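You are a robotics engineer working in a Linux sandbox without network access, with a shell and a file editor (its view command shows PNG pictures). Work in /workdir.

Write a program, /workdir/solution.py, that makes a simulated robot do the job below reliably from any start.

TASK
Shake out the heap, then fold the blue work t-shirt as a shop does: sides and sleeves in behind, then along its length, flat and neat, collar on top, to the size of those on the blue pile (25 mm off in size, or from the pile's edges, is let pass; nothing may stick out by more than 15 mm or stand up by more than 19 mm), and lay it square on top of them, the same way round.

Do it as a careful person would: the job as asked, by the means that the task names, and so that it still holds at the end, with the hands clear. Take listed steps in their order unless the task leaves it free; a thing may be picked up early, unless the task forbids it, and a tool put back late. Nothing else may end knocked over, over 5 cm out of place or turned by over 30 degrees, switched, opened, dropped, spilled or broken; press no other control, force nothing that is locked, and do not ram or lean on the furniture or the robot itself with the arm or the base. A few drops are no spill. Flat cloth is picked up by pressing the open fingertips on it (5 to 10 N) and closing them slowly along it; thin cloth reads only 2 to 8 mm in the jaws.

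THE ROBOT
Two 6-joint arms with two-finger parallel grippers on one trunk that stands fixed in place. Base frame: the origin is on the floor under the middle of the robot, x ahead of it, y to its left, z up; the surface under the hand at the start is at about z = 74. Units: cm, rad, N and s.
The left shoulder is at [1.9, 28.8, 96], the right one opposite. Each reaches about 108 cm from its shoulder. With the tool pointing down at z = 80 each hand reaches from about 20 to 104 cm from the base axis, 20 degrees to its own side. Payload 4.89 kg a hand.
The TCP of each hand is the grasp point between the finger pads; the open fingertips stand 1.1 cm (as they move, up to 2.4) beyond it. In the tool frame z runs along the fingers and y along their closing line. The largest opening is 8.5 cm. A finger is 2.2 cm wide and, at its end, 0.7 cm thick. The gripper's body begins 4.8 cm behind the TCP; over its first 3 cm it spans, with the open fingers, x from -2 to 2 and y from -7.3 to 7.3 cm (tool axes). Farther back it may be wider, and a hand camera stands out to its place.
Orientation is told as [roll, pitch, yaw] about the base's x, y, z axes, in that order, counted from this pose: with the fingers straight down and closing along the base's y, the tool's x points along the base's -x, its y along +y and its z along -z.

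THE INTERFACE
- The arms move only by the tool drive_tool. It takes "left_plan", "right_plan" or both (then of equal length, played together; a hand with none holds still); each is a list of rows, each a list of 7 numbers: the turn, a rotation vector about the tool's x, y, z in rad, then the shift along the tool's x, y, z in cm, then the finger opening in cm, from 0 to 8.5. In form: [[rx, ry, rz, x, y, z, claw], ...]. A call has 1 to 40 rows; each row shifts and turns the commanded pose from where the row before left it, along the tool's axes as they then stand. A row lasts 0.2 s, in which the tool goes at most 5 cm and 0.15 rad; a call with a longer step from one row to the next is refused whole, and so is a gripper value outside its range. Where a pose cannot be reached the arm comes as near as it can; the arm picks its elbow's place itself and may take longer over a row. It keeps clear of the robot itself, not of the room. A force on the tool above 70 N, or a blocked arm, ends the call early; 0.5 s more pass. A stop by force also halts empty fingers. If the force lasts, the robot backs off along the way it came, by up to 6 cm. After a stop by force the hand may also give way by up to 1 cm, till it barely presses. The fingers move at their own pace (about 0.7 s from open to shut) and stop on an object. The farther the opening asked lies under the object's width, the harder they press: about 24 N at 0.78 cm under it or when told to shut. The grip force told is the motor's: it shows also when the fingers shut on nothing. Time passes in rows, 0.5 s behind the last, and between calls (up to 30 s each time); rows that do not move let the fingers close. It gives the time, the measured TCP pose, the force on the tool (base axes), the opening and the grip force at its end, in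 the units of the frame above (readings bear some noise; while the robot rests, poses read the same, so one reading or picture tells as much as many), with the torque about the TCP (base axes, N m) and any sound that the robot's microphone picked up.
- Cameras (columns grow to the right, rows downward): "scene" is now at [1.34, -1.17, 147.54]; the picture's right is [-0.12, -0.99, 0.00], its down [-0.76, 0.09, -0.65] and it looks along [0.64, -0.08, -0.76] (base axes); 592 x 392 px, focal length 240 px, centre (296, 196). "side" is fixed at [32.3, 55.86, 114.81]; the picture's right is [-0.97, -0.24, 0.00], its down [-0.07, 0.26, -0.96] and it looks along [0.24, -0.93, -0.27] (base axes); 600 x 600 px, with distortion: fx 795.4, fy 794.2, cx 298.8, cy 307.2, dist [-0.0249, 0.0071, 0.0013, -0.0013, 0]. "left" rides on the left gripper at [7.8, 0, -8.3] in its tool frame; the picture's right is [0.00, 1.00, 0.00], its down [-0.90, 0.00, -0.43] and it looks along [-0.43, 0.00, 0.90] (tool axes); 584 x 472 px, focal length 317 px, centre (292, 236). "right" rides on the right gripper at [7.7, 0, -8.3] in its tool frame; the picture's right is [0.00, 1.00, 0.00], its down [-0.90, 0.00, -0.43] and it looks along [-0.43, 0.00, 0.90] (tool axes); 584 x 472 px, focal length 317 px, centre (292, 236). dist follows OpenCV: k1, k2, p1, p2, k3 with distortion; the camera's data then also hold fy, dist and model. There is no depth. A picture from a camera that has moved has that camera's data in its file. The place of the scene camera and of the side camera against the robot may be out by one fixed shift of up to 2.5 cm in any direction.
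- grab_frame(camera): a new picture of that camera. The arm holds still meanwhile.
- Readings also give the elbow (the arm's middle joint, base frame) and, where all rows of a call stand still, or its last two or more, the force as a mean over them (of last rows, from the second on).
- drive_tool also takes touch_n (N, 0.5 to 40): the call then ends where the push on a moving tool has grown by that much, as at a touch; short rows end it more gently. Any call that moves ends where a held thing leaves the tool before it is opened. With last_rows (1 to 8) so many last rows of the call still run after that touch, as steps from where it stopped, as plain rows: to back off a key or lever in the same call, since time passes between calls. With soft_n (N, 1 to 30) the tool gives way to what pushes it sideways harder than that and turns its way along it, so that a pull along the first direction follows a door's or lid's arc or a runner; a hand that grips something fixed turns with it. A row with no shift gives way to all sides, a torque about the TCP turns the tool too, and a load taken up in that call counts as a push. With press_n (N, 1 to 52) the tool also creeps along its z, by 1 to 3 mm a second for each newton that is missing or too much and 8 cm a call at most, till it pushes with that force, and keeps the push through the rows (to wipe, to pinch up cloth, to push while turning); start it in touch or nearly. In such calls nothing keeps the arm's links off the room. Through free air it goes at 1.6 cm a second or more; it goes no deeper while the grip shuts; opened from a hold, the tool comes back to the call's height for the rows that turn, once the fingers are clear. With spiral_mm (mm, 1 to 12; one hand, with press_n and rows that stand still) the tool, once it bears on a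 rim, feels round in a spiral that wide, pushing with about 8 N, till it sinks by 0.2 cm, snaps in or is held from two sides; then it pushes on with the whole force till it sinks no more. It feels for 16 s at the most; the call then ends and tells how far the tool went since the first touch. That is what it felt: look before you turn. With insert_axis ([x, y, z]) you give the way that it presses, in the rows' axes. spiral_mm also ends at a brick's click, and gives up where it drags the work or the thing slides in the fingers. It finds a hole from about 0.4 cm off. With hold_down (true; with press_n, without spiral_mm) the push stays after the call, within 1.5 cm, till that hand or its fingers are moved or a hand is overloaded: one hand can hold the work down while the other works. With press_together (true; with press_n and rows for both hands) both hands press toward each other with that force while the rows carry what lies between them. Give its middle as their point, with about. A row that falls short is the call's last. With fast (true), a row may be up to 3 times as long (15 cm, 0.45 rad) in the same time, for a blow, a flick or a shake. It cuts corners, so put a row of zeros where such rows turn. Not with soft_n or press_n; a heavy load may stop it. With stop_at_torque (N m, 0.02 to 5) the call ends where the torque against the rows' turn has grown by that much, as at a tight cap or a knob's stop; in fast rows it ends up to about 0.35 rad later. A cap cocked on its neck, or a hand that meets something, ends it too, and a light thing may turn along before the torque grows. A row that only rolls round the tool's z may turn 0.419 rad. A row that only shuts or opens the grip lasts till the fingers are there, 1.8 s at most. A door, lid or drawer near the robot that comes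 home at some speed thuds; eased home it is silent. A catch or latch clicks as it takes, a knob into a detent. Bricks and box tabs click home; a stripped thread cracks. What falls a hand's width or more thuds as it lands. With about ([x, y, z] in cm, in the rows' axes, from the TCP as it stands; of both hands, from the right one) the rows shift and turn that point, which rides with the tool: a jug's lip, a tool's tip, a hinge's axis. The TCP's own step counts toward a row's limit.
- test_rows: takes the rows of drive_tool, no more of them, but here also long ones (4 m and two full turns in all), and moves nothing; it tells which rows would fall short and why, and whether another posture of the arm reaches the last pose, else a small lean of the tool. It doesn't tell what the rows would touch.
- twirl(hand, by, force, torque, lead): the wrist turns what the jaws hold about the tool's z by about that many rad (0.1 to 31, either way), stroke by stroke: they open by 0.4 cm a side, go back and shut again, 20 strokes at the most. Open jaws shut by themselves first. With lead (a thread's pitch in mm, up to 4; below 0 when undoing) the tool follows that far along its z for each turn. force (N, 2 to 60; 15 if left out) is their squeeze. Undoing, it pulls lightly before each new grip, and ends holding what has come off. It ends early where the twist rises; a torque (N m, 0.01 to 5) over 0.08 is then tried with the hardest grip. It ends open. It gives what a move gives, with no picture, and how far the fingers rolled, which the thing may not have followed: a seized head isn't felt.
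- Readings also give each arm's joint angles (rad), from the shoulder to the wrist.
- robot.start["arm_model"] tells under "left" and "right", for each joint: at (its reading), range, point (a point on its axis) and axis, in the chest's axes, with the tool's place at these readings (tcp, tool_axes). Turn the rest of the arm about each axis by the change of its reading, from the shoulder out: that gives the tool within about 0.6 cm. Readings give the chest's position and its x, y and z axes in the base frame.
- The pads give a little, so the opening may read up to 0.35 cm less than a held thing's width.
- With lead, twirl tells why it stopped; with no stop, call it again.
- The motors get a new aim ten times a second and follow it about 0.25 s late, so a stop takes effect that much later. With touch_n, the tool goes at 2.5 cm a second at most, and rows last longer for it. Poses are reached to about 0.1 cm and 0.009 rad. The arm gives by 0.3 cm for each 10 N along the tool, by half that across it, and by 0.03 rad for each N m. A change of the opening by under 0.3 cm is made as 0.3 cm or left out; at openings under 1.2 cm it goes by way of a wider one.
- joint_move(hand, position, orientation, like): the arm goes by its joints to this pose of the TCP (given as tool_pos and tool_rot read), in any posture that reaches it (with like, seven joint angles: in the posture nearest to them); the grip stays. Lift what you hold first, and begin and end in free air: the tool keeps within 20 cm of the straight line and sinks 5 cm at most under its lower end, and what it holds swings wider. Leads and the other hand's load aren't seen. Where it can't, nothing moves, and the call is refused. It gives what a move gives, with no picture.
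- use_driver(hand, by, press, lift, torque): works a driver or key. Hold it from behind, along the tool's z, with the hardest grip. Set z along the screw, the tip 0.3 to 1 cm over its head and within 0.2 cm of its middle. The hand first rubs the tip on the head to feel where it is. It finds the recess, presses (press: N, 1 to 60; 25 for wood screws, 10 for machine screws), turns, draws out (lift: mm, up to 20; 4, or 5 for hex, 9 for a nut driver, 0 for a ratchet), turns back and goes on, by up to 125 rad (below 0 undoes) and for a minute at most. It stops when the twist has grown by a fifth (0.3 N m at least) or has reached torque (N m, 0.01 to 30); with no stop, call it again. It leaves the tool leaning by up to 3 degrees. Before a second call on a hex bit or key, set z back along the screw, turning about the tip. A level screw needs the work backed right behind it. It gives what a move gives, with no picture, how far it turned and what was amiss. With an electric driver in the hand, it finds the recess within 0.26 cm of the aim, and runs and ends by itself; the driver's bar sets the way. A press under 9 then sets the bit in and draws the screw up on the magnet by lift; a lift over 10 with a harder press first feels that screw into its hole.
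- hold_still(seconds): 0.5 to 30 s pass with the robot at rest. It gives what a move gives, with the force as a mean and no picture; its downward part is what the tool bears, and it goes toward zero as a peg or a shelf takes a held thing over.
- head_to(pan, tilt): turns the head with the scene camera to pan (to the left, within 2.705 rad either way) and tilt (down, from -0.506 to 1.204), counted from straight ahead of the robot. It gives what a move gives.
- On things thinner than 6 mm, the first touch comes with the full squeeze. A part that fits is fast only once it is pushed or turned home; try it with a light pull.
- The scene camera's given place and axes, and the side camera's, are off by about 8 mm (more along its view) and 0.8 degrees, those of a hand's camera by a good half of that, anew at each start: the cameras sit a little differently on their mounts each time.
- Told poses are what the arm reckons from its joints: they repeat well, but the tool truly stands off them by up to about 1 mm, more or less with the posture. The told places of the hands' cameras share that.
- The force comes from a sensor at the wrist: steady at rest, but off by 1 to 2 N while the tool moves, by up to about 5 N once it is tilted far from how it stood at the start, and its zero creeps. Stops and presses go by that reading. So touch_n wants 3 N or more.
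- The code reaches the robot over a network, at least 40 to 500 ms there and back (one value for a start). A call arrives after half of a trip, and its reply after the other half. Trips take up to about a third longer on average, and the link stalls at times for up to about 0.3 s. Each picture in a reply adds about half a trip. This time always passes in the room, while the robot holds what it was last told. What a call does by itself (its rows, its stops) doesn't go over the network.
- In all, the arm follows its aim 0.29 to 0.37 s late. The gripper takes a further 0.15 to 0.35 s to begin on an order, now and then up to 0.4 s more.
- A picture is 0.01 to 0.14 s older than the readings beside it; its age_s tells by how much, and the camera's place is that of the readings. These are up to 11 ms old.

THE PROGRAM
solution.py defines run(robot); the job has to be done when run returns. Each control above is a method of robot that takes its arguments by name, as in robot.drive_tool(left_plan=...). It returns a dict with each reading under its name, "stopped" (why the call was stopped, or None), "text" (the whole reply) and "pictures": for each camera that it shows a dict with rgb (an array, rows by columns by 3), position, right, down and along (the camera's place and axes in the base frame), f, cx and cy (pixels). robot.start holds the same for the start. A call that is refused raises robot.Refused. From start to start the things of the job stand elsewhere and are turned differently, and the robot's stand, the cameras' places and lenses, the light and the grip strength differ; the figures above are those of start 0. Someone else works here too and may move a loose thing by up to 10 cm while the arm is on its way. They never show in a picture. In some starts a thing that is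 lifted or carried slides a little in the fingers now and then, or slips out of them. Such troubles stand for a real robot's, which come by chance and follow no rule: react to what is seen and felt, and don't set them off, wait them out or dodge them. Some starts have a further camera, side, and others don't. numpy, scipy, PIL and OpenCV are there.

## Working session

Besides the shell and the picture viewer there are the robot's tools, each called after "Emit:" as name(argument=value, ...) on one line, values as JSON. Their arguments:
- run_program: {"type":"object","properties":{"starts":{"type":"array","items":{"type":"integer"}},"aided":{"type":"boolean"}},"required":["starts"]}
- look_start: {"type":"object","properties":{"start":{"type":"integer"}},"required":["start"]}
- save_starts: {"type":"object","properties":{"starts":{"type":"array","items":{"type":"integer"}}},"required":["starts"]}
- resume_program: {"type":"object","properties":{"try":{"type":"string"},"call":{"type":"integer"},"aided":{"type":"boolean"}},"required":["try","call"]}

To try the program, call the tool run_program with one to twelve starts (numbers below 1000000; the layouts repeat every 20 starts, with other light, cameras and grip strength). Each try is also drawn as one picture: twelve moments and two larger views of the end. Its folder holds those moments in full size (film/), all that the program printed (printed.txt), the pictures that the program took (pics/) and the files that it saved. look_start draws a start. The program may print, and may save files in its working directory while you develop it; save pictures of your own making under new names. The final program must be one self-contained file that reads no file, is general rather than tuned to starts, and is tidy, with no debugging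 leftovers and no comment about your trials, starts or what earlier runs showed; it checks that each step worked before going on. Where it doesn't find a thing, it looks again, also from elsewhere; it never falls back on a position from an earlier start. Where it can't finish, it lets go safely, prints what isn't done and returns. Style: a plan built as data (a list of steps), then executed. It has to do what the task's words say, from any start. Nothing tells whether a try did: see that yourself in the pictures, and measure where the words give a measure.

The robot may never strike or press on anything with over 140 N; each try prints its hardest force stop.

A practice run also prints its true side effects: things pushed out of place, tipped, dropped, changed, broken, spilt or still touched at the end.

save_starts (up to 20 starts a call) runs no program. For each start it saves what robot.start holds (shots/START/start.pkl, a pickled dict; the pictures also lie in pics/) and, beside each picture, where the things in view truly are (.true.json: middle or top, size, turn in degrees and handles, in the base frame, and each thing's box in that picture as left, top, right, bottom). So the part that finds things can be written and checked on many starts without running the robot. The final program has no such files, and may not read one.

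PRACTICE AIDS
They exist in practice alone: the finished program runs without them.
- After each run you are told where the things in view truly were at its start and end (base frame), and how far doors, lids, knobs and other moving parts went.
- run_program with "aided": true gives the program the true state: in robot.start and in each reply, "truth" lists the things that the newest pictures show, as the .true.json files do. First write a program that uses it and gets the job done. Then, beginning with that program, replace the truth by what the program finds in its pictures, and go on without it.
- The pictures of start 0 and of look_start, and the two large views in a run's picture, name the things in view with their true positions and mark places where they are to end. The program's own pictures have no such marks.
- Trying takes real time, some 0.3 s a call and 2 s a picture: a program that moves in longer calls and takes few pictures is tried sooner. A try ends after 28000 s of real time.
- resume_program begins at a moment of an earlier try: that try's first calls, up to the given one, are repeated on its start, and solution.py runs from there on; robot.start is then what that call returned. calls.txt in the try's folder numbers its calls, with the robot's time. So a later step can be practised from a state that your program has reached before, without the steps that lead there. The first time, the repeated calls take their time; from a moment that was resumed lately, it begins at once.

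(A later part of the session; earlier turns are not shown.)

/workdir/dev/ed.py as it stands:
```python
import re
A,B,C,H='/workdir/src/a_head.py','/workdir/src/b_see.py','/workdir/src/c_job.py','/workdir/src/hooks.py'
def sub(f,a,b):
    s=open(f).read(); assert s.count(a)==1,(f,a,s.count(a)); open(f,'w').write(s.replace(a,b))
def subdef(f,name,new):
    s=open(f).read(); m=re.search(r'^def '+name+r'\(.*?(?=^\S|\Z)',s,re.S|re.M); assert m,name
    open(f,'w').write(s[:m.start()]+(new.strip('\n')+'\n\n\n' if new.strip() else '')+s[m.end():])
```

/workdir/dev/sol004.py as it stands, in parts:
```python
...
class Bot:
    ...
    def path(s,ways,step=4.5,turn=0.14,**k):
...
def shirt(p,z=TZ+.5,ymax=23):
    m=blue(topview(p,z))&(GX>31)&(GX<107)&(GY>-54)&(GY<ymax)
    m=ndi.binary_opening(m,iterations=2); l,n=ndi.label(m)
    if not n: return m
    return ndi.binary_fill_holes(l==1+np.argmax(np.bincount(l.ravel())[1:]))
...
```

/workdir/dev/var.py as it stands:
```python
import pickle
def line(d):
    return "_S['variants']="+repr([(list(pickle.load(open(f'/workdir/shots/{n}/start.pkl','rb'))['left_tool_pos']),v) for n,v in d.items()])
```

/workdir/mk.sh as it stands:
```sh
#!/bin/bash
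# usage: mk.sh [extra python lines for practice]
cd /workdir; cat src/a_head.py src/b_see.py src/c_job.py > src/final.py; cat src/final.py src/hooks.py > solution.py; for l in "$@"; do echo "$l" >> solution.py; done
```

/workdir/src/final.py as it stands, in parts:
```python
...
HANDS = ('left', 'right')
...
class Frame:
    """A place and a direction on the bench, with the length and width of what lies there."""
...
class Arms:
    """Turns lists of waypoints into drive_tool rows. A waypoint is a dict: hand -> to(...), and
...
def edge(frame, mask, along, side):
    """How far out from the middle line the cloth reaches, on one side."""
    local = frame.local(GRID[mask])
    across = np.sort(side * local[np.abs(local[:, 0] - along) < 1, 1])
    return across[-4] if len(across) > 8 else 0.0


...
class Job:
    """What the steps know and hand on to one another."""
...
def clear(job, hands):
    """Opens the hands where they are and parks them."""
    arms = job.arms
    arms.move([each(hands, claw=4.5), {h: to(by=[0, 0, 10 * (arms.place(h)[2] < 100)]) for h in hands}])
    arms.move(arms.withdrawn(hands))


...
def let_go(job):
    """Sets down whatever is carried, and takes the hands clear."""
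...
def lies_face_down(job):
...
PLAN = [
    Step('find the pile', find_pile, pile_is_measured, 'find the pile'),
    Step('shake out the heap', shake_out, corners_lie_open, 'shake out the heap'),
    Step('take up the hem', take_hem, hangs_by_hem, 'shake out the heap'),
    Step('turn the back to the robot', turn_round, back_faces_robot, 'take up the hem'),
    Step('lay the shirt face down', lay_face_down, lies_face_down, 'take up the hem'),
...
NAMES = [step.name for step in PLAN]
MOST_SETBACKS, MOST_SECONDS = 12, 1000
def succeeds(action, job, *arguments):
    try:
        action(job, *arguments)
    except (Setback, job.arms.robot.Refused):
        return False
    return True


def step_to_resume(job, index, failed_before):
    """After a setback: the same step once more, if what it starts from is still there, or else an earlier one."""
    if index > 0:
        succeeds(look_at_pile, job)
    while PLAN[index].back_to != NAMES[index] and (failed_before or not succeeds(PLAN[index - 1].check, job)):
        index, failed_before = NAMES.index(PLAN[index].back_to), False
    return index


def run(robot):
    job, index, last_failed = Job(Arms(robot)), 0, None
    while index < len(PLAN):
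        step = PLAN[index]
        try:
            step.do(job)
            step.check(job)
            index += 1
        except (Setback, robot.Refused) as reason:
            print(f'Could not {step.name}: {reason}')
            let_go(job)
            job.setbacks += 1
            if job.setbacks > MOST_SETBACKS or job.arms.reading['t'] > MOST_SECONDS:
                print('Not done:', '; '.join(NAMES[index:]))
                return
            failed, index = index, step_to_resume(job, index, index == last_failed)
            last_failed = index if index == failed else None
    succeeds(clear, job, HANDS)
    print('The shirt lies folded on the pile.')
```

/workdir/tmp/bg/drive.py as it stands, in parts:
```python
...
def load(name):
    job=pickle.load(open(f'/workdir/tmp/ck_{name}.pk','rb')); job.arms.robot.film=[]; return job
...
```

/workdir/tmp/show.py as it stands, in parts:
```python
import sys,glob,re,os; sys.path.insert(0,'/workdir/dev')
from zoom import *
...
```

View /workdir/tmp/a.png

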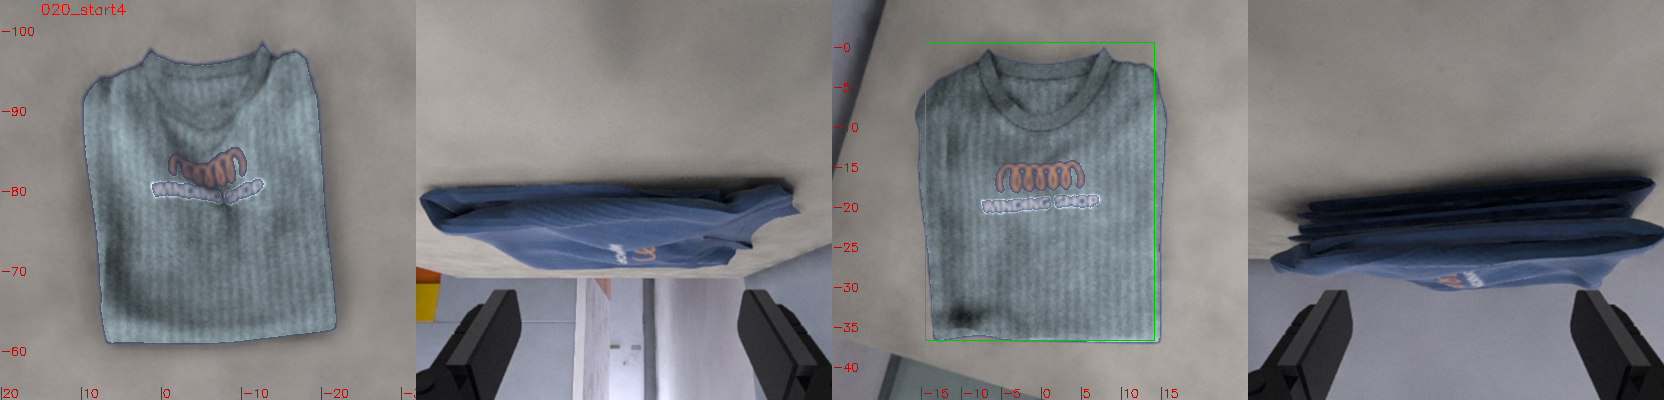

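View /workdir/runs/020_start4/film.png

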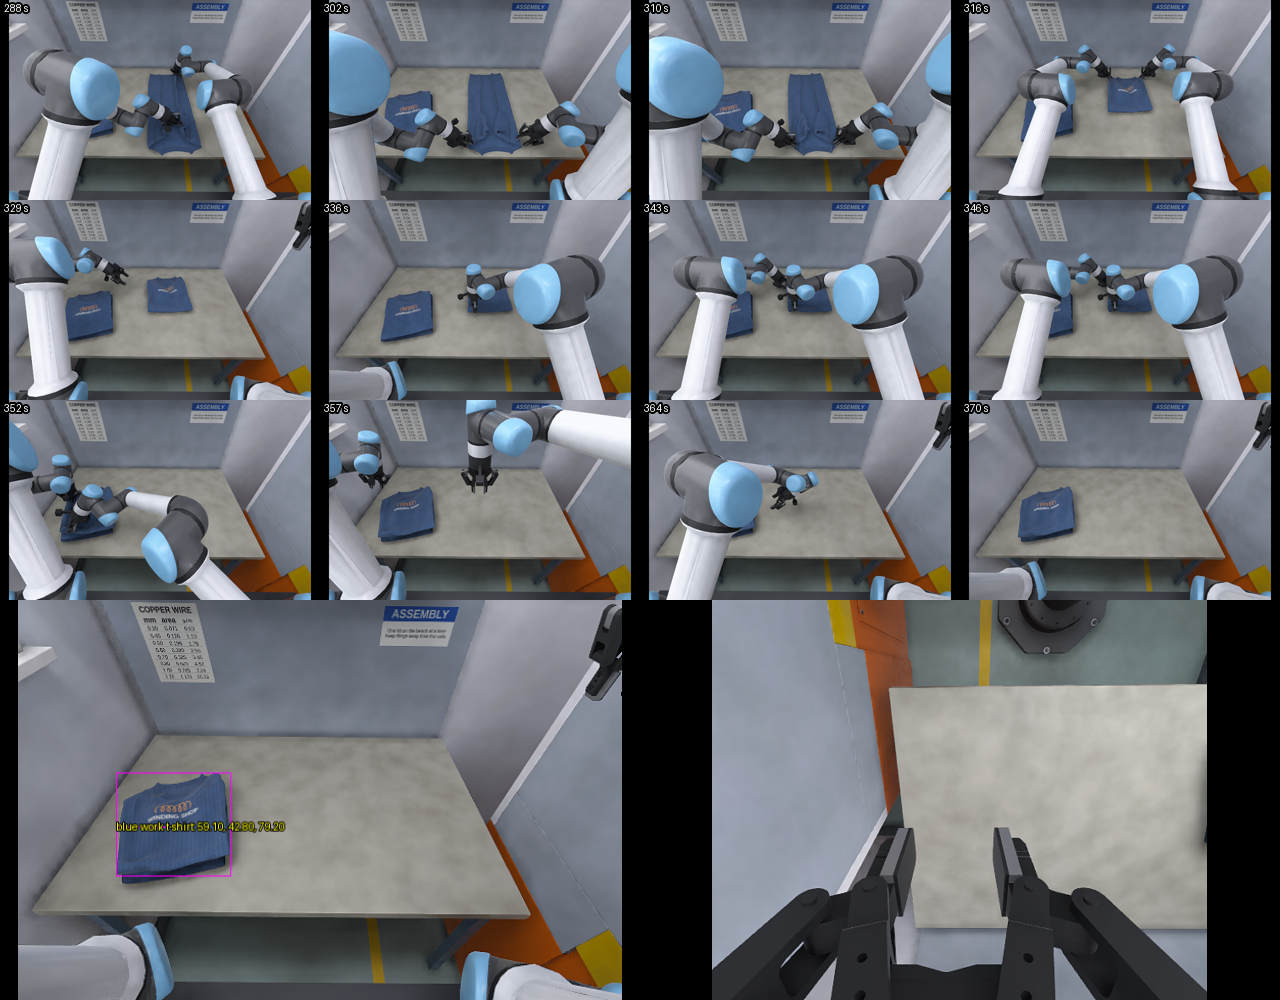

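```bash
cd /workdir; grep -E "neck|edges|CHECK|hang " tmp/m0/log.txt | head -40 | cut -c1-220; python -c "
import cv2; im=cv2.imread('tmp/b.png'); print(im.shape); cv2.imwrite('tmp/b.png',im[:1100])"
```

```text
  neck (F(74.7,42.6,177.0deg,0.0x0.0),0.23)
  neck (F(74.4,42.5,177.0deg,0.0x0.0),0.24)
  hang 38.5 False 74.98 print False
  hang 64.5 True 47.59 print False
  neck (F(38.7,-18.9,11.8deg,0.0x0.0),0.84)
CHECK FAILED lay_face_down the shirt does not lie flat
  edges F(38.7,-18.9,14.5deg,62.7x0.0) ((25.7,16.2),(29.8,15.2),(27.8,14.8),(26.5,17.2),(26.3,19.3),(25.2,20.2),(23.1,20.2),(21.0,20.0),(18.4,-10.4))
  neck (F(74.4,42.5,177.0deg,0.0x0.0),0.24)
recheck failed turn_round the shirt does not hang open from its hem
  hang 69.0 True 49.32 print False
  neck (F(35.2,-20.6,19.3deg,0.0x0.0),0.8)
CHECK FAILED lay_face_down the shirt does not lie flat
  edges F(35.2,-20.6,16.3deg,65.5x0.0) ((19.2,16.3),(30.3,14.7),(31.4,13.6),(31.2,15.6),(28.7,18.1),(27.4,19.6),(25.1,20.3),(22.8,20.8),(20.9,8.3))
  neck (F(74.5,42.7,177.5deg,0.0x0.0),0.25)
recheck failed turn_round the shirt does not hang open from its hem
  hang 72.5 True 49.11 print False
  neck (F(30.9,-7.1,2.4deg,0.0x0.0),0.54)
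CHECK FAILED lay_face_down the shirt does not lie flat
  edges F(30.9,-7.1,3.2deg,67.4x0.0) ((20.8,21.8),(27.6,28.0),(27.9,26.1),(27.5,23.3),(23.3,23.3),(23.1,23.5),(22.2,22.9),(21.3,21.6),(20.6,20.6))
  neck (F(74.4,42.5,176.5deg,0.0x0.0),0.23)
recheck failed turn_round the shirt does not hang open from its hem
  hang 71.0 True 49.26 print False
  neck (F(30.6,-7.8,3.2deg,0.0x0.0),0.59)
CHECK FAILED lay_face_down the shirt does not lie flat
  edges F(30.6,-7.8,3.6deg,67.6x0.0) ((22.1,22.0),(25.9,27.8),(27.7,25.9),(25.2,23.4),(23.4,23.2),(23.2,23.4),(22.4,22.9),(21.4,21.7),(20.3,20.5))
  neck (F(74.4,42.6,178.0deg,0.0x0.0),0.27)
recheck failed turn_round the shirt does not hang open from its hem
  hang 70.75 True 45.81 print False
  neck (F(30.8,-6.5,3.6deg,0.0x0.0),0.6)
CHECK FAILED lay_face_down the shirt does not lie flat
  edges F(30.8,-6.5,4.3deg,67.4x0.0) ((23.0,22.1),(26.4,27.4),(28.7,25.4),(26.7,23.0),(23.5,23.1),(23.2,23.4),(22.3,22.8),(21.2,21.5),(20.7,20.2))
  neck (F(74.4,42.5,177.0deg,0.0x0.0),0.24)
recheck failed turn_round the shirt does not hang open from its hem
  hang 71.0 True 49.38 print False
  neck (F(30.8,-7.9,2.9deg,0.0x0.0),0.5)
CHECK FAILED lay_face_down the shirt does not lie flat
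  edges F(30.8,-7.9,3.5deg,67.5x0.0) ((22.2,21.6),(25.7,28.1),(28.3,26.2),(26.9,23.5),(23.4,23.3),(23.4,23.5),(22.4,22.8),(21.4,21.6),(20.8,20.5))
  neck (F(74.4,42.4,177.0deg,0.0x0.0),0.24)
recheck failed turn_round the shirt does not hang open from its hem
  hang 71.25 True 49.54 print False
(3240, 1584, 3)
```

View /workdir/tmp/b.png

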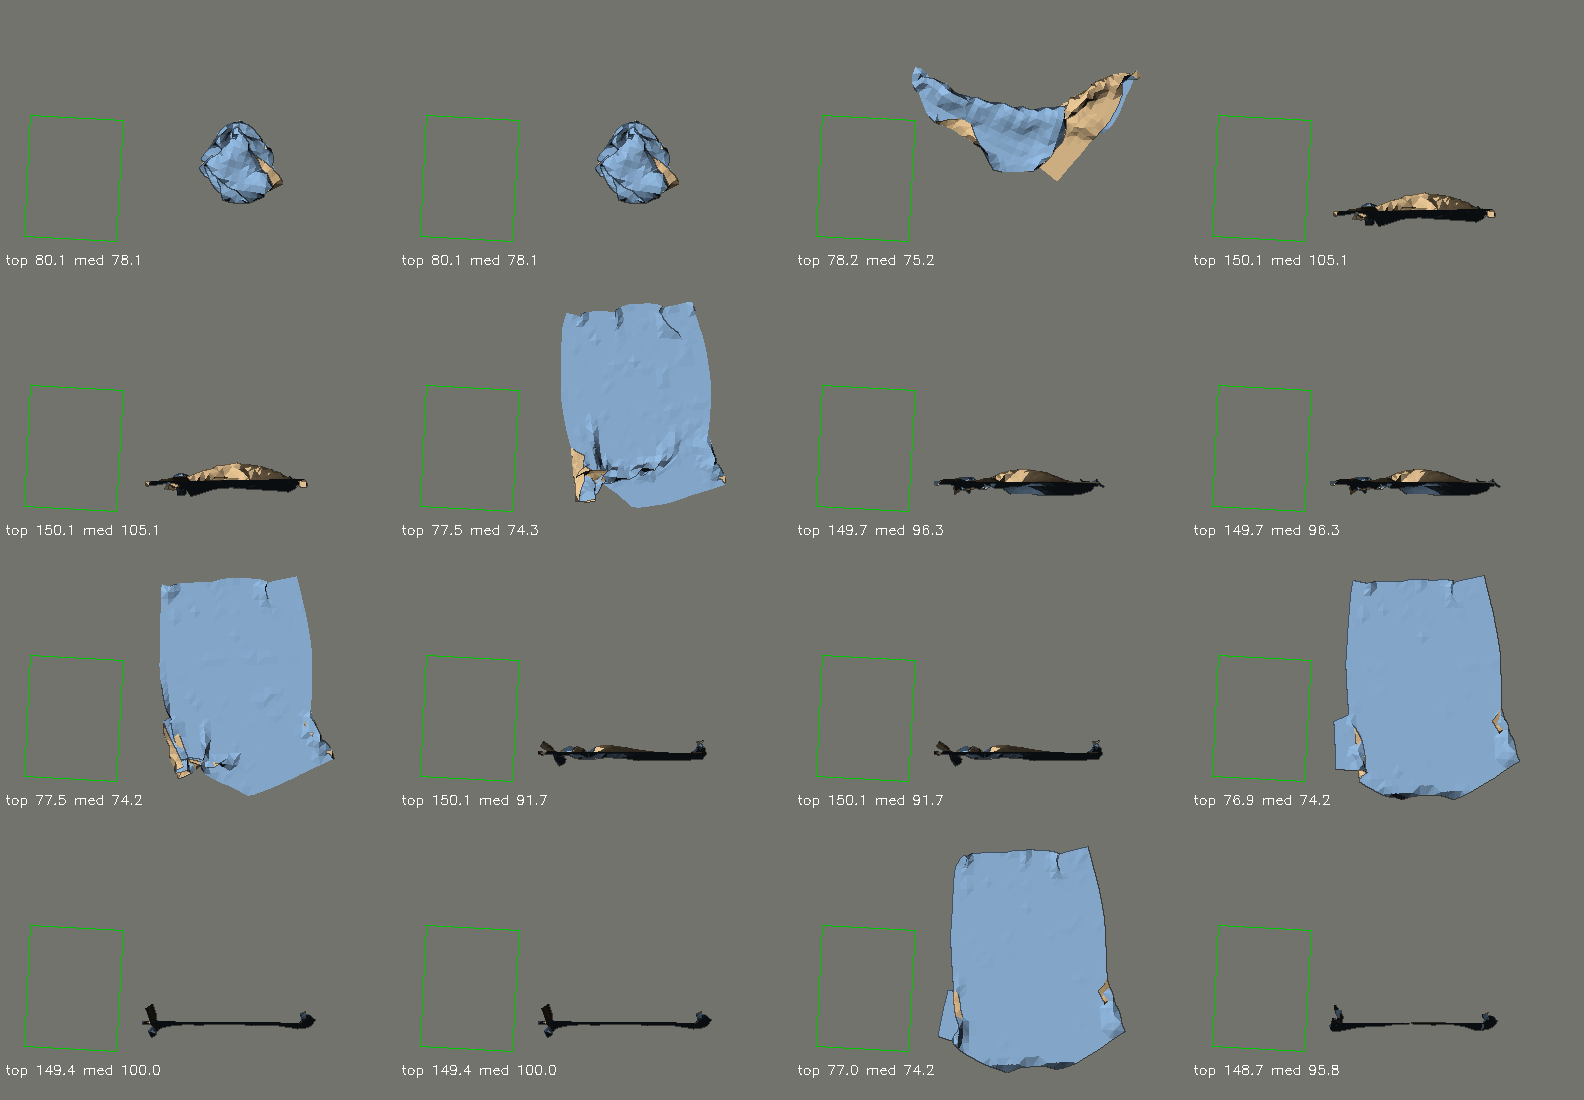

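```bash
cd /workdir; python - <<'EOF'
import sys; sys.path.insert(0,'/workdir/dev')
from ed import *
subdef(C,'step_to_resume','''
def step_to_resume(job, index, failures):
    """Where to go on after a setback: at the same step if what it starts from is still there, or else at an
    earlier one; the farther back, the more often the step has failed."""
    back = [NAMES.index(step.back_to) for step in PLAN]
    if index > 0:
        succeeds(look_at_pile, job)
    for _ in range(failures - 1):
        index = back[index]
    while back[index] != index and not succeeds(PLAN[index - 1].check, job):
        index = back[index]
    return index
''')
subdef(C,'run','''
def run(robot):
    job, index, failed = Job(Arms(robot)), 0, []
    while index < len(PLAN):
        step = PLAN[index]
        try:
            step.do(job)
            step.check(job)
            index += 1
        except (Setback, robot.Refused) as reason:
            print(f'Could not {step.name}: {reason}')
            let_go(job)
            job.setbacks += 1
            if job.setbacks > MOST_SETBACKS or job.arms.reading['t'] > MOST_SECONDS:
                print('Not done:', '; '.join(NAMES[index:]))
                return
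            failed.append(index)
            index = step_to_resume(job, index, failed.count(index))
            if PLAN[index].back_to == NAMES[index]:
                failed.clear()
    succeeds(clear, job, HANDS)
    print('The shirt lies folded on the pile.')
''')
EOF
./mk.sh; cat > tmp/t10.py <<'EOF'
import sys,glob,pickle; sys.path.insert(0,'/workdir/src')
import final as S; from final import *
np.set_printoptions(legacy='1.25',precision=1,suppress=True,linewidth=200)
for f in sorted(glob.glob('/workdir/runs/0[01]*/v*_lay_face_down.pkl')):
    d=pickle.load(open(f,'rb')); job=Job(None); job.shirt=Frame(np.array([99.5,-4.]),0.1); job.cloth=d['mask']
    if d['mask'] is None: continue
    S.survey=lambda job,z=0:(d['view'][:,:,::-1].astype('f'),d['mask'])
    try: lies_face_down(job); r='ok'
    except Setback as e: r=str(e)
    print(f[14:],r,round(job.shirt.length,1),np.array([edge(job.shirt,job.cloth,a,s) for s in (1,-1) for a in range(34,60,4)]))
EOF
python tmp/t10.py
```

```text
010_start4/v080_lay_face_down.pkl the shirt does not lie flat 68.8 [20.2 18.7 17.8 16.6 15.7 14.9 13.6 17.3 16.4 15.7 14.6 13.9 13.2 12.9]
011_start4/v044_lay_face_down.pkl the shirt does not lie flat 68.3 [19.3 18.6 18.1 17.4 16.6 15.6 14.5 20.4 19.4 18.4 17.4 16.5 15.5 14.4]
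014_start1/v099_lay_face_down.pkl ok 67.7 [23.8 23.8 23.8 23.8 23.8 23.8 23.9 23.6 23.6 23.5 23.5 23.5 23.7 23.7]
014_start11/v087_lay_face_down.pkl ok 66.3 [23.9 23.9 23.7 23.6 23.6 23.6 23.5 23.2 23.3 23.4 23.5 23.4 23.4 23.3]
014_start3/v087_lay_face_down.pkl ok 68.7 [23.7 23.7 23.6 23.8 23.8 23.7 23.7 24.  24.  24.1 24.1 23.9 23.7 23.7]
014_start4/v099_lay_face_down.pkl ok 68.8 [23.6 23.6 23.6 23.8 23.8 24.  24.  23.2 23.3 23.3 23.5 23.6 23.8 23.8]
014_start6/v120_lay_face_down.pkl the shirt does not lie flat 64.5 [21.7 20.2 18.7 17.4 26.7 32.8 34.1 31.3 32.2 33.1 33.9 34.7 35.3 36. ]
014_start7/v087_lay_face_down.pkl ok 67.9 [23.9 23.8 23.6 23.5 23.5 23.5 23.4 22.7 23.  23.  23.1 23.1 23.2 23.4]
```

```bash
cd /workdir; cat > tmp/b14.py <<'EOF'
import sys; sys.path.insert(0,'/workdir/dev')
from var import line
A=dict(flat=0); B=dict(flat=2.6)
print(line({12:A,13:B,14:A,15:B,16:A,17:B,18:A,19:B,0:A,2:B,6:A,9:B}))
EOF
./mk.sh "$(python tmp/b14.py)" "_S.update(cap=260,go_on=['evenly','size of'],profile=1,stop_at=('lay_on_pile',))"; python -c "import solution"; cp src/c_job.py tmp/c_job_021.py
```

```text
(no output)
```

Emit:
run_program(starts=[12,13,14,15,16,17,18,19,0,2,6,9], aided=true)

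```text
start 12: the program ran to its end; ended at 284 s after 129 calls; force stops 0; side effects: none; picture: runs/021_start12/film.png
truly, at the start (base frame, cm): blue work t-shirt middle [58.4, -4.5, 78.1], its own corners (two of the hem, then the upper outer ends) [[48.9, -5.8, 74.9], [59.2, -2.3, 74.1], [49.8, -15.2, 74.8], [50.8, 1.9, 74.1]], the middle of its top edge [69.0, -8.0, 74.4], 12% lying open; folded work t-shirt middle [58.3, 43.2, 76.9], turned -92.0 degrees; folded work t-shirt middle [58.9, 42.1, 74.9], turned -94.0 degrees
truly, at the end (base frame, cm): blue work t-shirt middle [77.5, -6.0, 75.5], its own corners (two of the hem, then the upper outer ends) [[88.5, 0.3, 75.5], [86.2, -8.4, 75.3], [86.8, -10.4, 75.8], [76.6, -1.4, 76.2]], the middle of its top edge [97.0, -5.4, 74.2], 29% lying open
Could not fold along the length: collar and print do not lie on top

start 13: the program ran to its end; ended at 398 s after 154 calls; force stops 0; side effects: none; picture: runs/021_start13/film.png
truly, at the start (base frame, cm): blue work t-shirt middle [58.6, -5.4, 78.6], its own corners (two of the hem, then the upper outer ends) [[48.8, -1.1, 74.2], [52.0, -3.0, 74.1], [49.0, -9.3, 77.0], [49.0, -8.0, 74.4]], the middle of its top edge [64.4, -7.5, 81.9], 12% lying open; folded work t-shirt middle [58.1, 44.8, 76.9], turned -82.0 degrees
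truly, at the end (base frame, cm): blue work t-shirt middle [57.0, 44.4, 79.3], its own corners (two of the hem, then the upper outer ends) [[67.6, 52.3, 79.1], [70.4, 42.4, 78.7], [59.2, 38.8, 79.7], [56.6, 48.9, 79.0]], the middle of its top edge [75.2, 46.8, 78.1], 29% lying open
The shirt lies folded on the pile.

start 14: the program ran to its end; ended at 316 s after 141 calls; force stops 0; side effects: none; picture: runs/021_start14/film.png
truly, at the start (base frame, cm): blue work t-shirt middle [59.4, -6.6, 78.6], its own corners (two of the hem, then the upper outer ends) [[69.2, -10.9, 74.2], [66.0, -9.0, 74.1], [69.0, -2.7, 77.0], [69.0, -4.1, 74.4]], the middle of its top edge [53.6, -4.5, 81.9], 12% lying open; folded work t-shirt middle [57.1, 41.7, 76.9], turned -84.0 degrees; folded work t-shirt middle [57.6, 41.4, 74.9], turned -87.0 degrees
truly, at the end (base frame, cm): blue work t-shirt middle [78.6, -4.9, 75.3], its own corners (two of the hem, then the upper outer ends) [[88.2, 3.3, 75.5], [89.5, -5.9, 74.6], [86.4, -7.1, 76.3], [78.4, -3.1, 74.5]], the middle of its top edge [97.2, -3.0, 74.2], 31% lying open
Could not fold along the length: collar and print do not lie on top

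start 15: the program ran to its end; ended at 307 s after 140 calls; force stops 0; side effects: none; picture: runs/021_start15/film.png
truly, at the start (base frame, cm): blue work t-shirt middle [59.6, -7.5, 78.1], its own corners (two of the hem, then the upper outer ends) [[69.1, -6.2, 74.9], [58.8, -9.7, 74.1], [68.2, 3.2, 74.8], [67.2, -14.0, 74.1]], the middle of its top edge [49.0, -4.0, 74.4], 12% lying open; folded work t-shirt middle [58.0, 42.0, 76.9], turned -83.0 degrees; folded work t-shirt middle [58.5, 41.9, 74.9], turned -86.0 degrees
truly, at the end (base frame, cm): blue work t-shirt middle [56.4, 40.6, 79.3], its own corners (two of the hem, then the upper outer ends) [[66.0, 50.8, 79.2], [67.9, 38.5, 79.3], [59.1, 33.8, 79.0], [56.7, 42.7, 79.1]], the middle of its top edge [75.0, 44.6, 78.1], 31% lying open; folded work t-shirt middle [58.0, 42.0, 76.9], turned -83.0 degrees; folded work t-shirt middle [58.5, 41.9, 74.9], turned -86.0 degrees

start 16: the program ran to its end; ended at 261 s after 121 calls; force stops 0; side effects: none; picture: runs/021_start16/film.png
truly, at the start (base frame, cm): blue work t-shirt middle [58.4, -4.5, 78.1], its own corners (two of the hem, then the upper outer ends) [[48.9, -5.8, 74.9], [59.2, -2.3, 74.1], [49.8, -15.2, 74.8], [50.8, 1.9, 74.1]], the middle of its top edge [69.0, -8.0, 74.4], 12% lying open; folded work t-shirt middle [60.2, 44.1, 76.9], turned -78.0 degrees; folded work t-shirt middle [60.6, 44.0, 74.9], turned -80.0 degrees
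truly, at the end (base frame, cm): blue work t-shirt middle [68.3, -9.6, 74.8], its own corners (two of the hem, then the upper outer ends) [[100.9, -0.2, 75.2], [101.9, -12.8, 77.0], [49.8, -14.8, 76.4], [50.1, -12.4, 75.4]], the middle of its top edge [37.9, -14.2, 74.2], 57% lying open
Could not fold in the other side and sleeve: the sides have not folded in evenly

start 17: the program ran to its end; ended at 274 s after 125 calls; force stops 0; side effects: ws shirt is still touched; picture: runs/021_start17/film.png
truly, at the start (base frame, cm): blue work t-shirt middle [59.6, -7.5, 78.1], its own corners (two of the hem, then the upper outer ends) [[69.1, -6.2, 74.9], [58.8, -9.7, 74.1], [68.2, 3.2, 74.8], [67.2, -14.0, 74.1]], the middle of its top edge [49.0, -4.0, 74.4], 12% lying open; folded work t-shirt middle [57.4, 42.8, 76.9], turned -88.0 degrees; folded work t-shirt middle [58.0, 42.1, 74.9], turned -91.0 degrees
truly, at the end (base frame, cm): blue work t-shirt middle [45.6, -6.8, 116.1], its own corners (two of the hem, then the upper outer ends) [[43.9, -18.7, 148.0], [43.6, 11.3, 148.7], [41.2, 4.6, 93.7], [49.8, -21.0, 96.6]], the middle of its top edge [47.7, -3.7, 85.4], 11% lying open
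Could not lay the shirt face down: the shirt does not lie flat
Could not lay the shirt face down: the shirt does not lie flat

start 18: the program ran to its end; ended at 277 s after 137 calls; force stops 0; side effects: none; picture: runs/021_start18/film.png
truly, at the start (base frame, cm): blue work t-shirt middle [58.4, -4.5, 78.1], its own corners (two of the hem, then the upper outer ends) [[48.9, -5.8, 74.9], [59.2, -2.3, 74.1], [49.8, -15.2, 74.8], [50.8, 1.9, 74.1]], the middle of its top edge [69.0, -8.0, 74.4], 12% lying open; folded work t-shirt middle [59.3, 43.8, 76.9], turned -82.0 degrees
truly, at the end (base frame, cm): blue work t-shirt middle [67.6, -4.8, 74.8], its own corners (two of the hem, then the upper outer ends) [[99.1, 4.9, 75.7], [103.3, -8.8, 75.8], [50.7, -8.1, 74.7], [48.1, -6.2, 76.8]], the middle of its top edge [37.0, -8.2, 74.2], 58% lying open
Could not shake out the heap: stopped in row 11 (right hand): the held thing left the tool; the commanded pose is now the measured one
Could not fold in the other side and sleeve: the sides have not folded in evenly

start 19: the program ran to its end; ended at 275 s after 121 calls; force stops 0; side effects: none; picture: runs/021_start19/film.png
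truly, at the start (base frame, cm): blue work t-shirt middle [58.4, -4.5, 78.1], its own corners (two of the hem, then the upper outer ends) [[48.9, -5.8, 74.9], [59.2, -2.3, 74.1], [49.8, -15.2, 74.8], [50.8, 1.9, 74.1]], the middle of its top edge [69.0, -8.0, 74.4], 12% lying open; folded work t-shirt middle [60.7, 44.8, 76.9], turned -108.0 degrees; folded work t-shirt middle [60.7, 44.8, 74.9], turned -111.0 degrees
truly, at the end (base frame, cm): blue work t-shirt middle [66.3, -3.7, 74.7], its own corners (two of the hem, then the upper outer ends) [[100.3, 3.7, 76.9], [100.1, -9.6, 75.0], [47.7, -7.3, 75.0], [46.6, -2.2, 74.7]], the middle of its top edge [35.8, -5.7, 74.2], 59% lying open
Could not fold in the other side and sleeve: the sides have not folded in evenly

start 0: the program ran to its end; ended at 422 s after 184 calls; force stops 0; side effects: none; picture: runs/021_start0/film.png
truly, at the start (base frame, cm): blue work t-shirt middle [58.4, -4.5, 78.1], its own corners (two of the hem, then the upper outer ends) [[48.9, -5.8, 74.9], [59.2, -2.3, 74.1], [49.8, -15.2, 74.8], [50.8, 1.9, 74.1]], the middle of its top edge [69.0, -8.0, 74.4], 12% lying open; folded work t-shirt middle [55.9, 43.6, 76.9], turned -93.0 degrees; folded work t-shirt middle [56.4, 42.4, 74.9], turned -95.0 degrees
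truly, at the end (base frame, cm): blue work t-shirt middle [53.3, 42.4, 79.3], its own corners (two of the hem, then the upper outer ends) [[65.5, 48.6, 79.2], [64.0, 39.7, 79.5], [53.2, 36.2, 78.8], [54.4, 45.5, 79.2]], the middle of its top edge [72.5, 41.7, 78.1], 29% lying open
Could not take up the hem: the shirt has slipped from a hand
The shirt lies folded on the pile.

start 2: the program ran to its end; ended at 362 s after 140 calls; force stops 0; side effects: none; picture: runs/021_start2/film.png
truly, at the start (base frame, cm): blue work t-shirt middle [58.4, -4.5, 78.1], its own corners (two of the hem, then the upper outer ends) [[48.9, -5.8, 74.9], [59.2, -2.3, 74.1], [49.8, -15.2, 74.8], [50.8, 1.9, 74.1]], the middle of its top edge [69.0, -8.0, 74.4], 12% lying open; folded work t-shirt middle [59.3, 40.5, 76.9], turned -91.0 degrees; folded work t-shirt middle [59.9, 39.5, 74.9], turned -94.0 degrees
truly, at the end (base frame, cm): blue work t-shirt middle [57.5, 40.2, 79.2], its own corners (two of the hem, then the upper outer ends) [[69.8, 46.9, 78.8], [69.6, 34.2, 78.6], [66.9, 36.4, 79.5], [57.4, 44.1, 78.7]], the middle of its top edge [76.3, 41.1, 78.1], 32% lying open; folded work t-shirt middle [59.3, 40.5, 76.9], turned -91.0 degrees; folded work t-shirt middle [59.9, 39.5, 74.9], turned -94.0 degrees

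start 6: the program ran to its end; ended at 278 s after 127 calls; force stops 0; side effects: none; picture: runs/021_start6/film.png
truly, at the start (base frame, cm): blue work t-shirt middle [59.4, -6.6, 78.6], its own corners (two of the hem, then the upper outer ends) [[69.2, -10.9, 74.2], [66.0, -9.0, 74.1], [69.0, -2.7, 77.0], [69.0, -4.0, 74.4]], the middle of its top edge [53.6, -4.5, 81.9], 12% lying open; folded work t-shirt middle [58.5, 43.1, 76.9], turned -95.0 degrees; folded work t-shirt middle [58.9, 41.7, 74.9], turned -98.0 degrees
truly, at the end (base frame, cm): blue work t-shirt middle [54.6, -12.0, 77.1], its own corners (two of the hem, then the upper outer ends) [[44.1, -31.1, 74.2], [41.8, -20.7, 77.6], [75.9, -15.6, 75.9], [52.8, -14.1, 74.1]], the middle of its top edge [67.4, -15.0, 74.4], 22% lying open
Could not lay the shirt face down: the shirt does not lie flat
Could not take up the hem: the shirt has slipped from a hand

start 9: the program ran to its end; ended at 308 s after 145 calls; force stops 0; side effects: none; picture: runs/021_start9/film.png
truly, at the start (base frame, cm): blue work t-shirt middle [58.6, -5.4, 78.6], its own corners (two of the hem, then the upper outer ends) [[48.8, -1.1, 74.2], [52.0, -3.0, 74.1], [49.0, -9.3, 77.0], [49.0, -8.0, 74.4]], the middle of its top edge [64.4, -7.5, 81.9], 12% lying open; folded work t-shirt middle [59.5, 42.0, 76.9], turned -79.0 degrees; folded work t-shirt middle [60.0, 42.0, 74.9], turned -82.0 degrees
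truly, at the end (base frame, cm): blue work t-shirt middle [68.5, -9.7, 74.8], its own corners (two of the hem, then the upper outer ends) [[97.1, -1.9, 76.6], [103.8, -13.8, 75.4], [48.9, -23.6, 76.3], [47.9, -8.6, 75.0]], the middle of its top edge [38.7, -14.3, 74.2], 58% lying open
Could not shake out the heap: stopped in row 7 (left hand): the held thing left the tool; the commanded pose is now the measured one
Could not fold in the other side and sleeve: the sides have not folded in evenly
```

```bash
cd /workdir; for k in 12 13 14 15 16 17 18 19 0 2 6 9; do echo "== $k"; grep -E "VARIANT|SETBACK|CHECK|recheck|hang |CAP|CRASH|collar|edges|print at" runs/021_start$k/log.txt | grep -v "x27.[0-9]),0.4" | cut -c1-230; done
```

```text
== 12
VARIANT {'flat': 0}
  collar (F(76.0,42.7,178.0deg,35.6x26.7),0.52) ((13.7,13.6),(13.4,13.4),(13.1,13.2),(12.8,13.0),(12.8,13.0))
  hang 45.25 False 48.32 print False
  hang 54.25 False 69.2 print False
  hang 67.5 True 45.47 print False
  edges F(33.8,-8.2,3.0deg,66.8x0.0) ((22.1,22.0),(27.9,27.4),(28.6,26.7),(25.2,24.4),(23.5,22.9),(23.3,23.0),(23.4,23.0),(23.2,23.1),(23.1,22.9))
  edges F(33.8,-8.2,3.0deg,66.8x0.0) ((12.9,21.7),(12.9,26.9),(13.0,26.5),(13.1,24.4),(13.4,22.6),(13.3,22.6),(13.3,22.4),(13.4,22.1),(13.4,21.7))
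  collar (F(34.3,-8.6,3.0deg,67.4x26.3),0.4) ((12.8,13.0),(13.0,13.1),(13.2,13.2),(13.1,13.2),(13.3,13.0),(13.2,13.1),(12.9,13.2),(12.8,13.0),(12.5,12.8),(12.6,12.7),(12.1,12.0))
  collar (F(89.3,-5.9,180.5deg,28.5x26.7),1.2) ((13.3,13.3),(13.2,13.3),(13.1,13.1),(13.3,13.2))
CHECK FAILED fold_length collar and print do not lie on top
  collar (F(59.4,-6.2,0.5deg,30.9x27.1),0.69) ((13.3,13.6),(13.3,13.5),(13.5,13.5),(13.4,13.6))
recheck failed fold_right the sides have not folded in evenly
CAP
== 13
VARIANT {'flat': 2.6}
  hang 45.75 False 75.39 print False
  hang 53.75 False 75.48 print False
  hang 68.25 True 48.61 print True
  hang 65.25 True 44.81 print False
  edges F(34.4,-3.5,-1.2deg,68.0x0.0) ((22.1,21.9),(28.5,27.8),(29.3,27.9),(25.8,24.5),(23.9,23.1),(24.1,23.2),(24.2,23.3),(23.9,23.4),(23.3,23.7))
  edges F(34.4,-3.5,-1.2deg,68.0x0.0) ((13.9,21.4),(14.0,27.3),(14.1,27.9),(14.3,24.5),(14.2,22.6),(14.3,22.5),(14.2,22.5),(13.9,22.1),(13.3,22.0))
  collar (F(35.0,-3.7,-1.2deg,68.3x28.2),0.19) ((13.0,13.7),(13.4,13.9),(13.5,14.0),(13.9,14.1),(14.0,14.2),(14.1,14.4),(14.3,14.3),(14.1,14.4),(13.8,14.0),(13.6,13.7),(12.7,13.3))
  collar (F(98.3,-3.9,178.3deg,35.4x29.1),0.45) ((13.5,12.3),(13.9,13.1),(14.1,13.9),(14.8,14.5),(14.9,14.8))
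  print at [14.7,0.2]
== 14
VARIANT {'flat': 0}
  hang 47.75 False 74.62 print False
  hang 53.0 False 70.91 print False
  hang 66.75 True 47.1 print True
  hang 68.0 True 43.29 print False
  edges F(35.0,-10.5,7.4deg,68.1x0.0) ((21.1,23.5),(27.2,28.5),(29.9,27.5),(26.9,25.6),(22.9,24.5),(22.8,24.5),(22.7,24.2),(22.7,23.6),(22.7,23.2))
  edges F(35.0,-10.5,7.4deg,68.1x0.0) ((13.7,23.0),(14.2,28.3),(14.7,27.2),(14.7,25.3),(14.7,24.2),(14.8,24.0),(14.9,23.7),(14.9,23.0),(14.2,22.4))
  collar (F(35.2,-10.7,7.4deg,68.3x29.3),0.29) ((13.5,14.1),(14.2,14.2),(14.7,14.5),(14.8,14.5),(14.7,15.0),(14.8,15.0),(14.7,14.8),(14.6,14.6),(14.4,14.3),(14.0,14.0),(13.2,13.5))
  collar (F(98.3,-2.7,186.4deg,36.0x29.9),0.32) ((14.1,13.6),(14.5,14.4),(14.8,14.9),(15.0,14.9),(14.9,15.0))
CHECK FAILED fold_length collar and print do not lie on top
  collar (F(60.8,-7.2,7.4deg,36.8x30.4),0.72) ((15.4,15.2),(15.3,15.2),(15.2,15.2),(14.7,15.0),(14.2,14.8))
recheck failed fold_right the sides have not folded in evenly
CAP
== 15
VARIANT {'flat': 2.6}
  hang 38.0 False 70.21 print False
  hang 62.5 False 54.15 print False
  hang 68.25 True 45.54 print False
  edges F(35.2,-11.9,7.2deg,67.2x0.0) ((22.2,21.5),(29.4,27.5),(30.8,26.0),(27.7,22.7),(24.5,22.4),(24.4,22.8),(24.2,23.0),(23.8,23.3),(22.9,24.0))
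  edges F(35.2,-11.9,7.2deg,67.2x0.0) ((14.8,21.2),(15.0,27.5),(14.9,25.9),(14.8,22.5),(14.8,21.9),(14.7,22.0),(14.2,21.9),(13.5,21.7),(12.5,22.3))
  collar (F(35.3,-11.0,6.2deg,67.7x28.7),0.5) ((13.6,14.2),(14.1,14.3),(14.2,14.4),(14.2,14.2),(14.3,14.4),(14.5,14.5),(14.4,14.5),(14.0,14.4),(13.8,14.0),(12.8,13.5),(12.0,13.1))
  collar (F(99.0,-4.4,184.7deg,36.1x29.6),0.42) ((14.0,14.0),(14.6,14.5),(14.7,14.6),(14.7,14.7),(15.0,14.9))
  print at [15.9,0.1]
CHECK FAILED lay_on_pile the shirt juts out from the pile
== 16
VARIANT {'flat': 0}
  hang 46.5 False 76.48 print False
  hang 70.25 False 47.41 print False
  hang 69.25 True 46.44 print False
  edges F(36.6,-15.1,10.4deg,65.7x0.0) ((22.3,22.5),(27.9,27.1),(27.7,26.6),(24.9,24.7),(23.0,23.2),(23.0,23.3),(23.0,23.3),(23.1,23.2),(23.0,21.7))
  edges F(36.6,-15.1,10.4deg,65.7x0.0) ((15.3,20.4),(15.7,26.5),(15.7,26.2),(15.7,24.1),(15.8,22.3),(15.6,22.1),(15.4,21.9),(14.9,21.5),(14.1,19.9))
  collar (F(36.5,-14.8,9.9deg,66.6x31.0),0.54) ((14.9,15.6),(15.6,15.8),(15.6,15.6),(15.6,15.3),(15.6,15.5),(15.6,15.0),(15.4,15.4),(15.1,15.3),(14.6,15.1),(14.0,14.3))
CHECK FAILED fold_right the sides have not folded in evenly
recheck failed fold_left the other side no longer lies flat
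  edges F(36.6,-15.1,10.4deg,65.7x0.0) ((15.3,15.4),(15.7,15.6),(15.7,15.5),(15.5,15.5),(15.6,15.2),(15.2,15.6),(14.7,15.5),(14.1,14.8),(13.0,13.6))
CAP
== 17
VARIANT {'flat': 2.6}
  hang 37.75 False 68.35 print True
  hang 71.0 True 41.32 print False
CHECK FAILED lay_face_down the shirt does not lie flat
  edges F(37.7,-4.5,-0.2deg,62.6x0.0) ((15.6,21.7),(14.8,22.4),(16.1,20.1),(17.4,20.1),(18.9,21.1),(20.4,21.6),(21.5,22.3),(22.5,22.2),(-3.0,21.7))
recheck failed turn_round the shirt does not hang open from its hem
  hang 71.25 True 41.56 print True
  hang 65.75 True 44.26 print False
CHECK FAILED lay_face_down the shirt does not lie flat
  edges F(42.9,-13.5,8.2deg,61.9x0.0) ((21.4,16.5),(23.0,16.6),(21.9,15.8),(22.9,16.9),(23.2,19.6),(23.0,20.7),(22.9,21.4),(21.4,21.9),(21.1,-13.4))
  hang 67.0 False 40.99 print True
CAP
== 18
VARIANT {'flat': 0}
SETBACK shake_out stopped in row 11 (right hand): the held thing left the tool; the commanded pose is now the measured one
  hang 46.25 False 71.1 print False
  hang 53.5 False 70.03 print False
  hang 70.0 True 46.73 print False
  edges F(34.9,-7.4,5.1deg,67.9x0.0) ((21.8,21.9),(28.2,28.0),(28.2,28.2),(25.0,25.9),(22.7,23.7),(22.5,23.7),(22.4,23.7),(22.5,23.1),(22.4,22.4))
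  edges F(34.9,-7.4,5.1deg,67.9x0.0) ((14.9,21.6),(14.9,27.8),(14.9,28.0),(14.6,25.7),(14.7,23.2),(15.0,23.2),(15.2,23.0),(14.8,22.6),(14.2,21.9))
  collar (F(35.3,-7.9,5.6deg,67.8x30.3),0.53) ((15.1,14.1),(15.3,14.8),(15.2,14.8),(14.9,15.0),(15.0,15.1),(15.1,15.1),(15.2,15.3),(15.3,15.4),(15.1,15.4),(14.3,14.8),(13.5,13.9))
CHECK FAILED fold_right the sides have not folded in evenly
recheck failed fold_left the other side no longer lies flat
  edges F(34.9,-7.4,5.1deg,67.9x0.0) ((14.6,14.8),(14.8,15.3),(14.9,15.2),(14.7,15.3),(14.9,15.4),(15.0,15.4),(15.1,15.6),(14.6,15.0),(14.0,14.1))
CAP
== 19
VARIANT {'flat': 2.6}
  collar (F(78.0,38.4,160.5deg,36.3x28.1),0.43) ((14.4,14.3),(14.2,14.2),(14.0,13.8),(13.7,13.4),(13.7,13.3))
  hang 44.25 False 79.78 print False
  hang 67.75 False 43.28 print False
  hang 69.0 True 48.39 print False
  edges F(33.5,-5.7,3.7deg,68.1x0.0) ((21.7,22.1),(27.2,29.7),(27.8,28.8),(26.3,26.5),(22.5,24.6),(22.5,24.4),(22.7,24.1),(22.9,23.6),(22.9,22.5))
  edges F(33.5,-5.7,3.7deg,68.1x0.0) ((14.5,21.1),(15.0,28.9),(15.0,28.6),(15.2,26.3),(15.3,23.9),(15.5,23.6),(15.2,23.2),(14.9,22.6),(14.3,21.7))
  collar (F(33.8,-6.0,3.7deg,68.1x31.0),0.33) ((14.7,15.2),(15.3,15.3),(15.3,15.3),(15.5,15.2),(15.6,15.2),(15.7,15.4),(15.8,15.7),(15.6,15.6),(15.5,15.5),(15.1,15.4),(14.5,14.5))
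CHECK FAILED fold_right the sides have not folded in evenly
recheck failed fold_left the other side no longer lies flat
  edges F(33.5,-5.7,3.7deg,68.1x0.0) ((14.5,15.6),(14.9,15.6),(15.0,15.7),(15.2,15.6),(15.3,15.6),(15.4,16.1),(15.2,15.9),(14.9,15.9),(14.0,15.2))
CAP
== 0
VARIANT {'flat': 0}
  hang 48.5 False 74.67 print False
SETBACK take_hem the shirt has slipped from a hand
  hang 46.0 False 76.29 print True
  hang 54.5 False 72.1 print False
  hang 68.25 True 45.92 print True
  hang 71.25 True 44.12 print False
  edges F(33.6,-6.9,1.6deg,68.7x0.0) ((22.0,21.6),(28.3,28.2),(29.9,27.3),(25.9,23.8),(24.0,23.1),(24.0,23.3),(24.0,23.3),(24.0,23.7),(23.6,23.6))
  edges F(33.6,-6.9,1.6deg,68.7x0.0) ((14.2,21.3),(14.4,28.2),(14.6,27.1),(14.4,23.8),(14.7,22.8),(15.0,23.0),(15.0,23.0),(14.8,23.2),(14.4,22.9))
  collar (F(34.2,-6.7,1.6deg,68.6x27.6),0.25) ((13.1,13.4),(13.4,13.4),(13.5,13.3),(13.6,13.5),(13.9,13.6),(14.0,14.0),(13.8,14.0),(13.9,13.9),(13.7,13.8),(13.5,14.0),(12.9,13.6))
  collar (F(98.3,-3.5,180.6deg,36.5x28.2),0.36) ((14.1,12.6),(14.1,13.9),(14.3,14.2),(14.0,14.1),(13.9,13.9))
  print at [14.9,0.9]
== 2
VARIANT {'flat': 2.6}
  hang 44.25 False 72.71 print False
  hang 52.25 False 70.91 print False
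  hang 65.75 True 47.93 print False
  edges F(34.9,-10.9,8.8deg,67.8x0.0) ((21.0,23.0),(27.3,28.6),(29.6,27.3),(28.2,25.2),(23.2,23.7),(23.1,23.8),(23.2,23.8),(23.2,23.2),(22.7,22.6))
  edges F(34.9,-10.9,8.8deg,67.8x0.0) ((14.3,22.3),(14.2,28.2),(14.3,27.0),(14.2,24.9),(14.6,23.0),(14.5,22.9),(14.4,22.7),(14.3,22.3),(13.9,21.6))
  collar (F(35.5,-11.1,8.3deg,67.4x29.9),0.31) ((14.6,14.3),(14.5,14.6),(14.7,14.8),(14.7,15.0),(15.1,14.9),(15.2,14.9),(15.1,15.1),(15.0,15.1),(14.8,14.9),(14.2,14.5),(13.2,13.4))
  collar (F(100.2,-1.8,189.3deg,36.1x31.1),0.32) ((14.4,14.2),(14.8,15.0),(15.2,15.2),(15.4,15.5),(15.9,15.9))
CHECK FAILED fold_length the folded shirt is not the size of the pile
  print at [16.0,0.2]
CHECK FAILED lay_on_pile the shirt juts out from the pile
== 6
VARIANT {'flat': 0}
  collar (F(77.3,41.3,175.5deg,36.2x26.7),0.48) ((13.6,13.7),(13.5,13.5),(13.3,13.3),(12.8,12.8),(12.6,13.0))
  collar (F(76.9,41.5,175.5deg,35.4x26.2),0.52) ((13.6,13.3),(13.3,13.3),(12.9,12.8),(12.9,12.4),(12.7,12.6))
  hang 47.75 False 76.44 print False
  hang 53.0 False 76.08 print False
  hang 69.75 True 45.31 print True
  hang 68.25 True 46.59 print False
CHECK FAILED lay_face_down the shirt does not lie flat
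  edges F(41.9,-5.1,-1.0deg,61.2x0.0) ((19.0,25.0),(23.3,29.2),(20.2,28.1),(16.9,25.7),(19.0,24.8),(20.7,23.9),(22.3,23.5),(23.2,22.6),(-15.5,17.7))
  collar (F(76.9,41.4,175.0deg,35.4x26.2),0.52) ((13.5,13.4),(13.2,13.4),(12.9,12.9),(12.9,12.3),(12.8,12.5))
recheck failed turn_round the shirt does not hang open from its hem
SETBACK take_hem the shirt has slipped from a hand
  collar (F(76.9,41.4,175.0deg,35.4x26.3),0.52) ((13.5,13.3),(13.3,13.3),(13.0,12.8),(13.0,12.3),(12.9,12.5))
CAP
== 9
VARIANT {'flat': 2.6}
  collar (F(77.2,45.6,191.0deg,36.6x28.2),0.4) ((14.5,14.2),(14.3,14.1),(14.0,13.9),(13.8,13.6),(13.8,13.5))
SETBACK shake_out stopped in row 7 (left hand): the held thing left the tool; the commanded pose is now the measured one
  hang 39.75 False 74.96 print False
  hang 70.5 True 49.88 print True
  hang 75.5 True 49.66 print False
  edges F(37.4,-12.7,6.2deg,67.2x0.0) ((21.5,20.8),(25.8,25.4),(25.6,24.1),(25.1,22.4),(23.8,22.9),(24.1,23.2),(24.0,23.2),(23.7,23.2),(22.4,23.4))
CHECK FAILED fold_left the side has not folded in evenly
  edges F(37.4,-12.7,6.2deg,67.2x0.0) ((18.7,20.8),(18.4,25.4),(18.1,24.1),(18.0,22.3),(18.2,22.9),(17.8,23.0),(16.5,23.0),(15.0,23.0),(13.2,23.4))
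  collar (F(37.4,-10.0,3.2deg,66.8x32.3),0.77) ((16.1,15.9),(15.8,16.2),(15.9,16.1),(15.9,16.4),(16.6,15.7),(16.5,16.3),(16.4,16.1),(15.6,15.7),(14.5,15.0),(13.7,14.3))
CHECK FAILED fold_right the sides have not folded in evenly
recheck failed fold_left the side has not folded in evenly
  edges F(37.4,-12.7,6.2deg,67.2x0.0) ((18.4,13.0),(18.1,13.9),(17.6,14.4),(17.4,15.1),(17.4,15.3),(17.0,15.6),(15.7,15.3),(14.0,14.8),(12.0,14.2))
CAP
```

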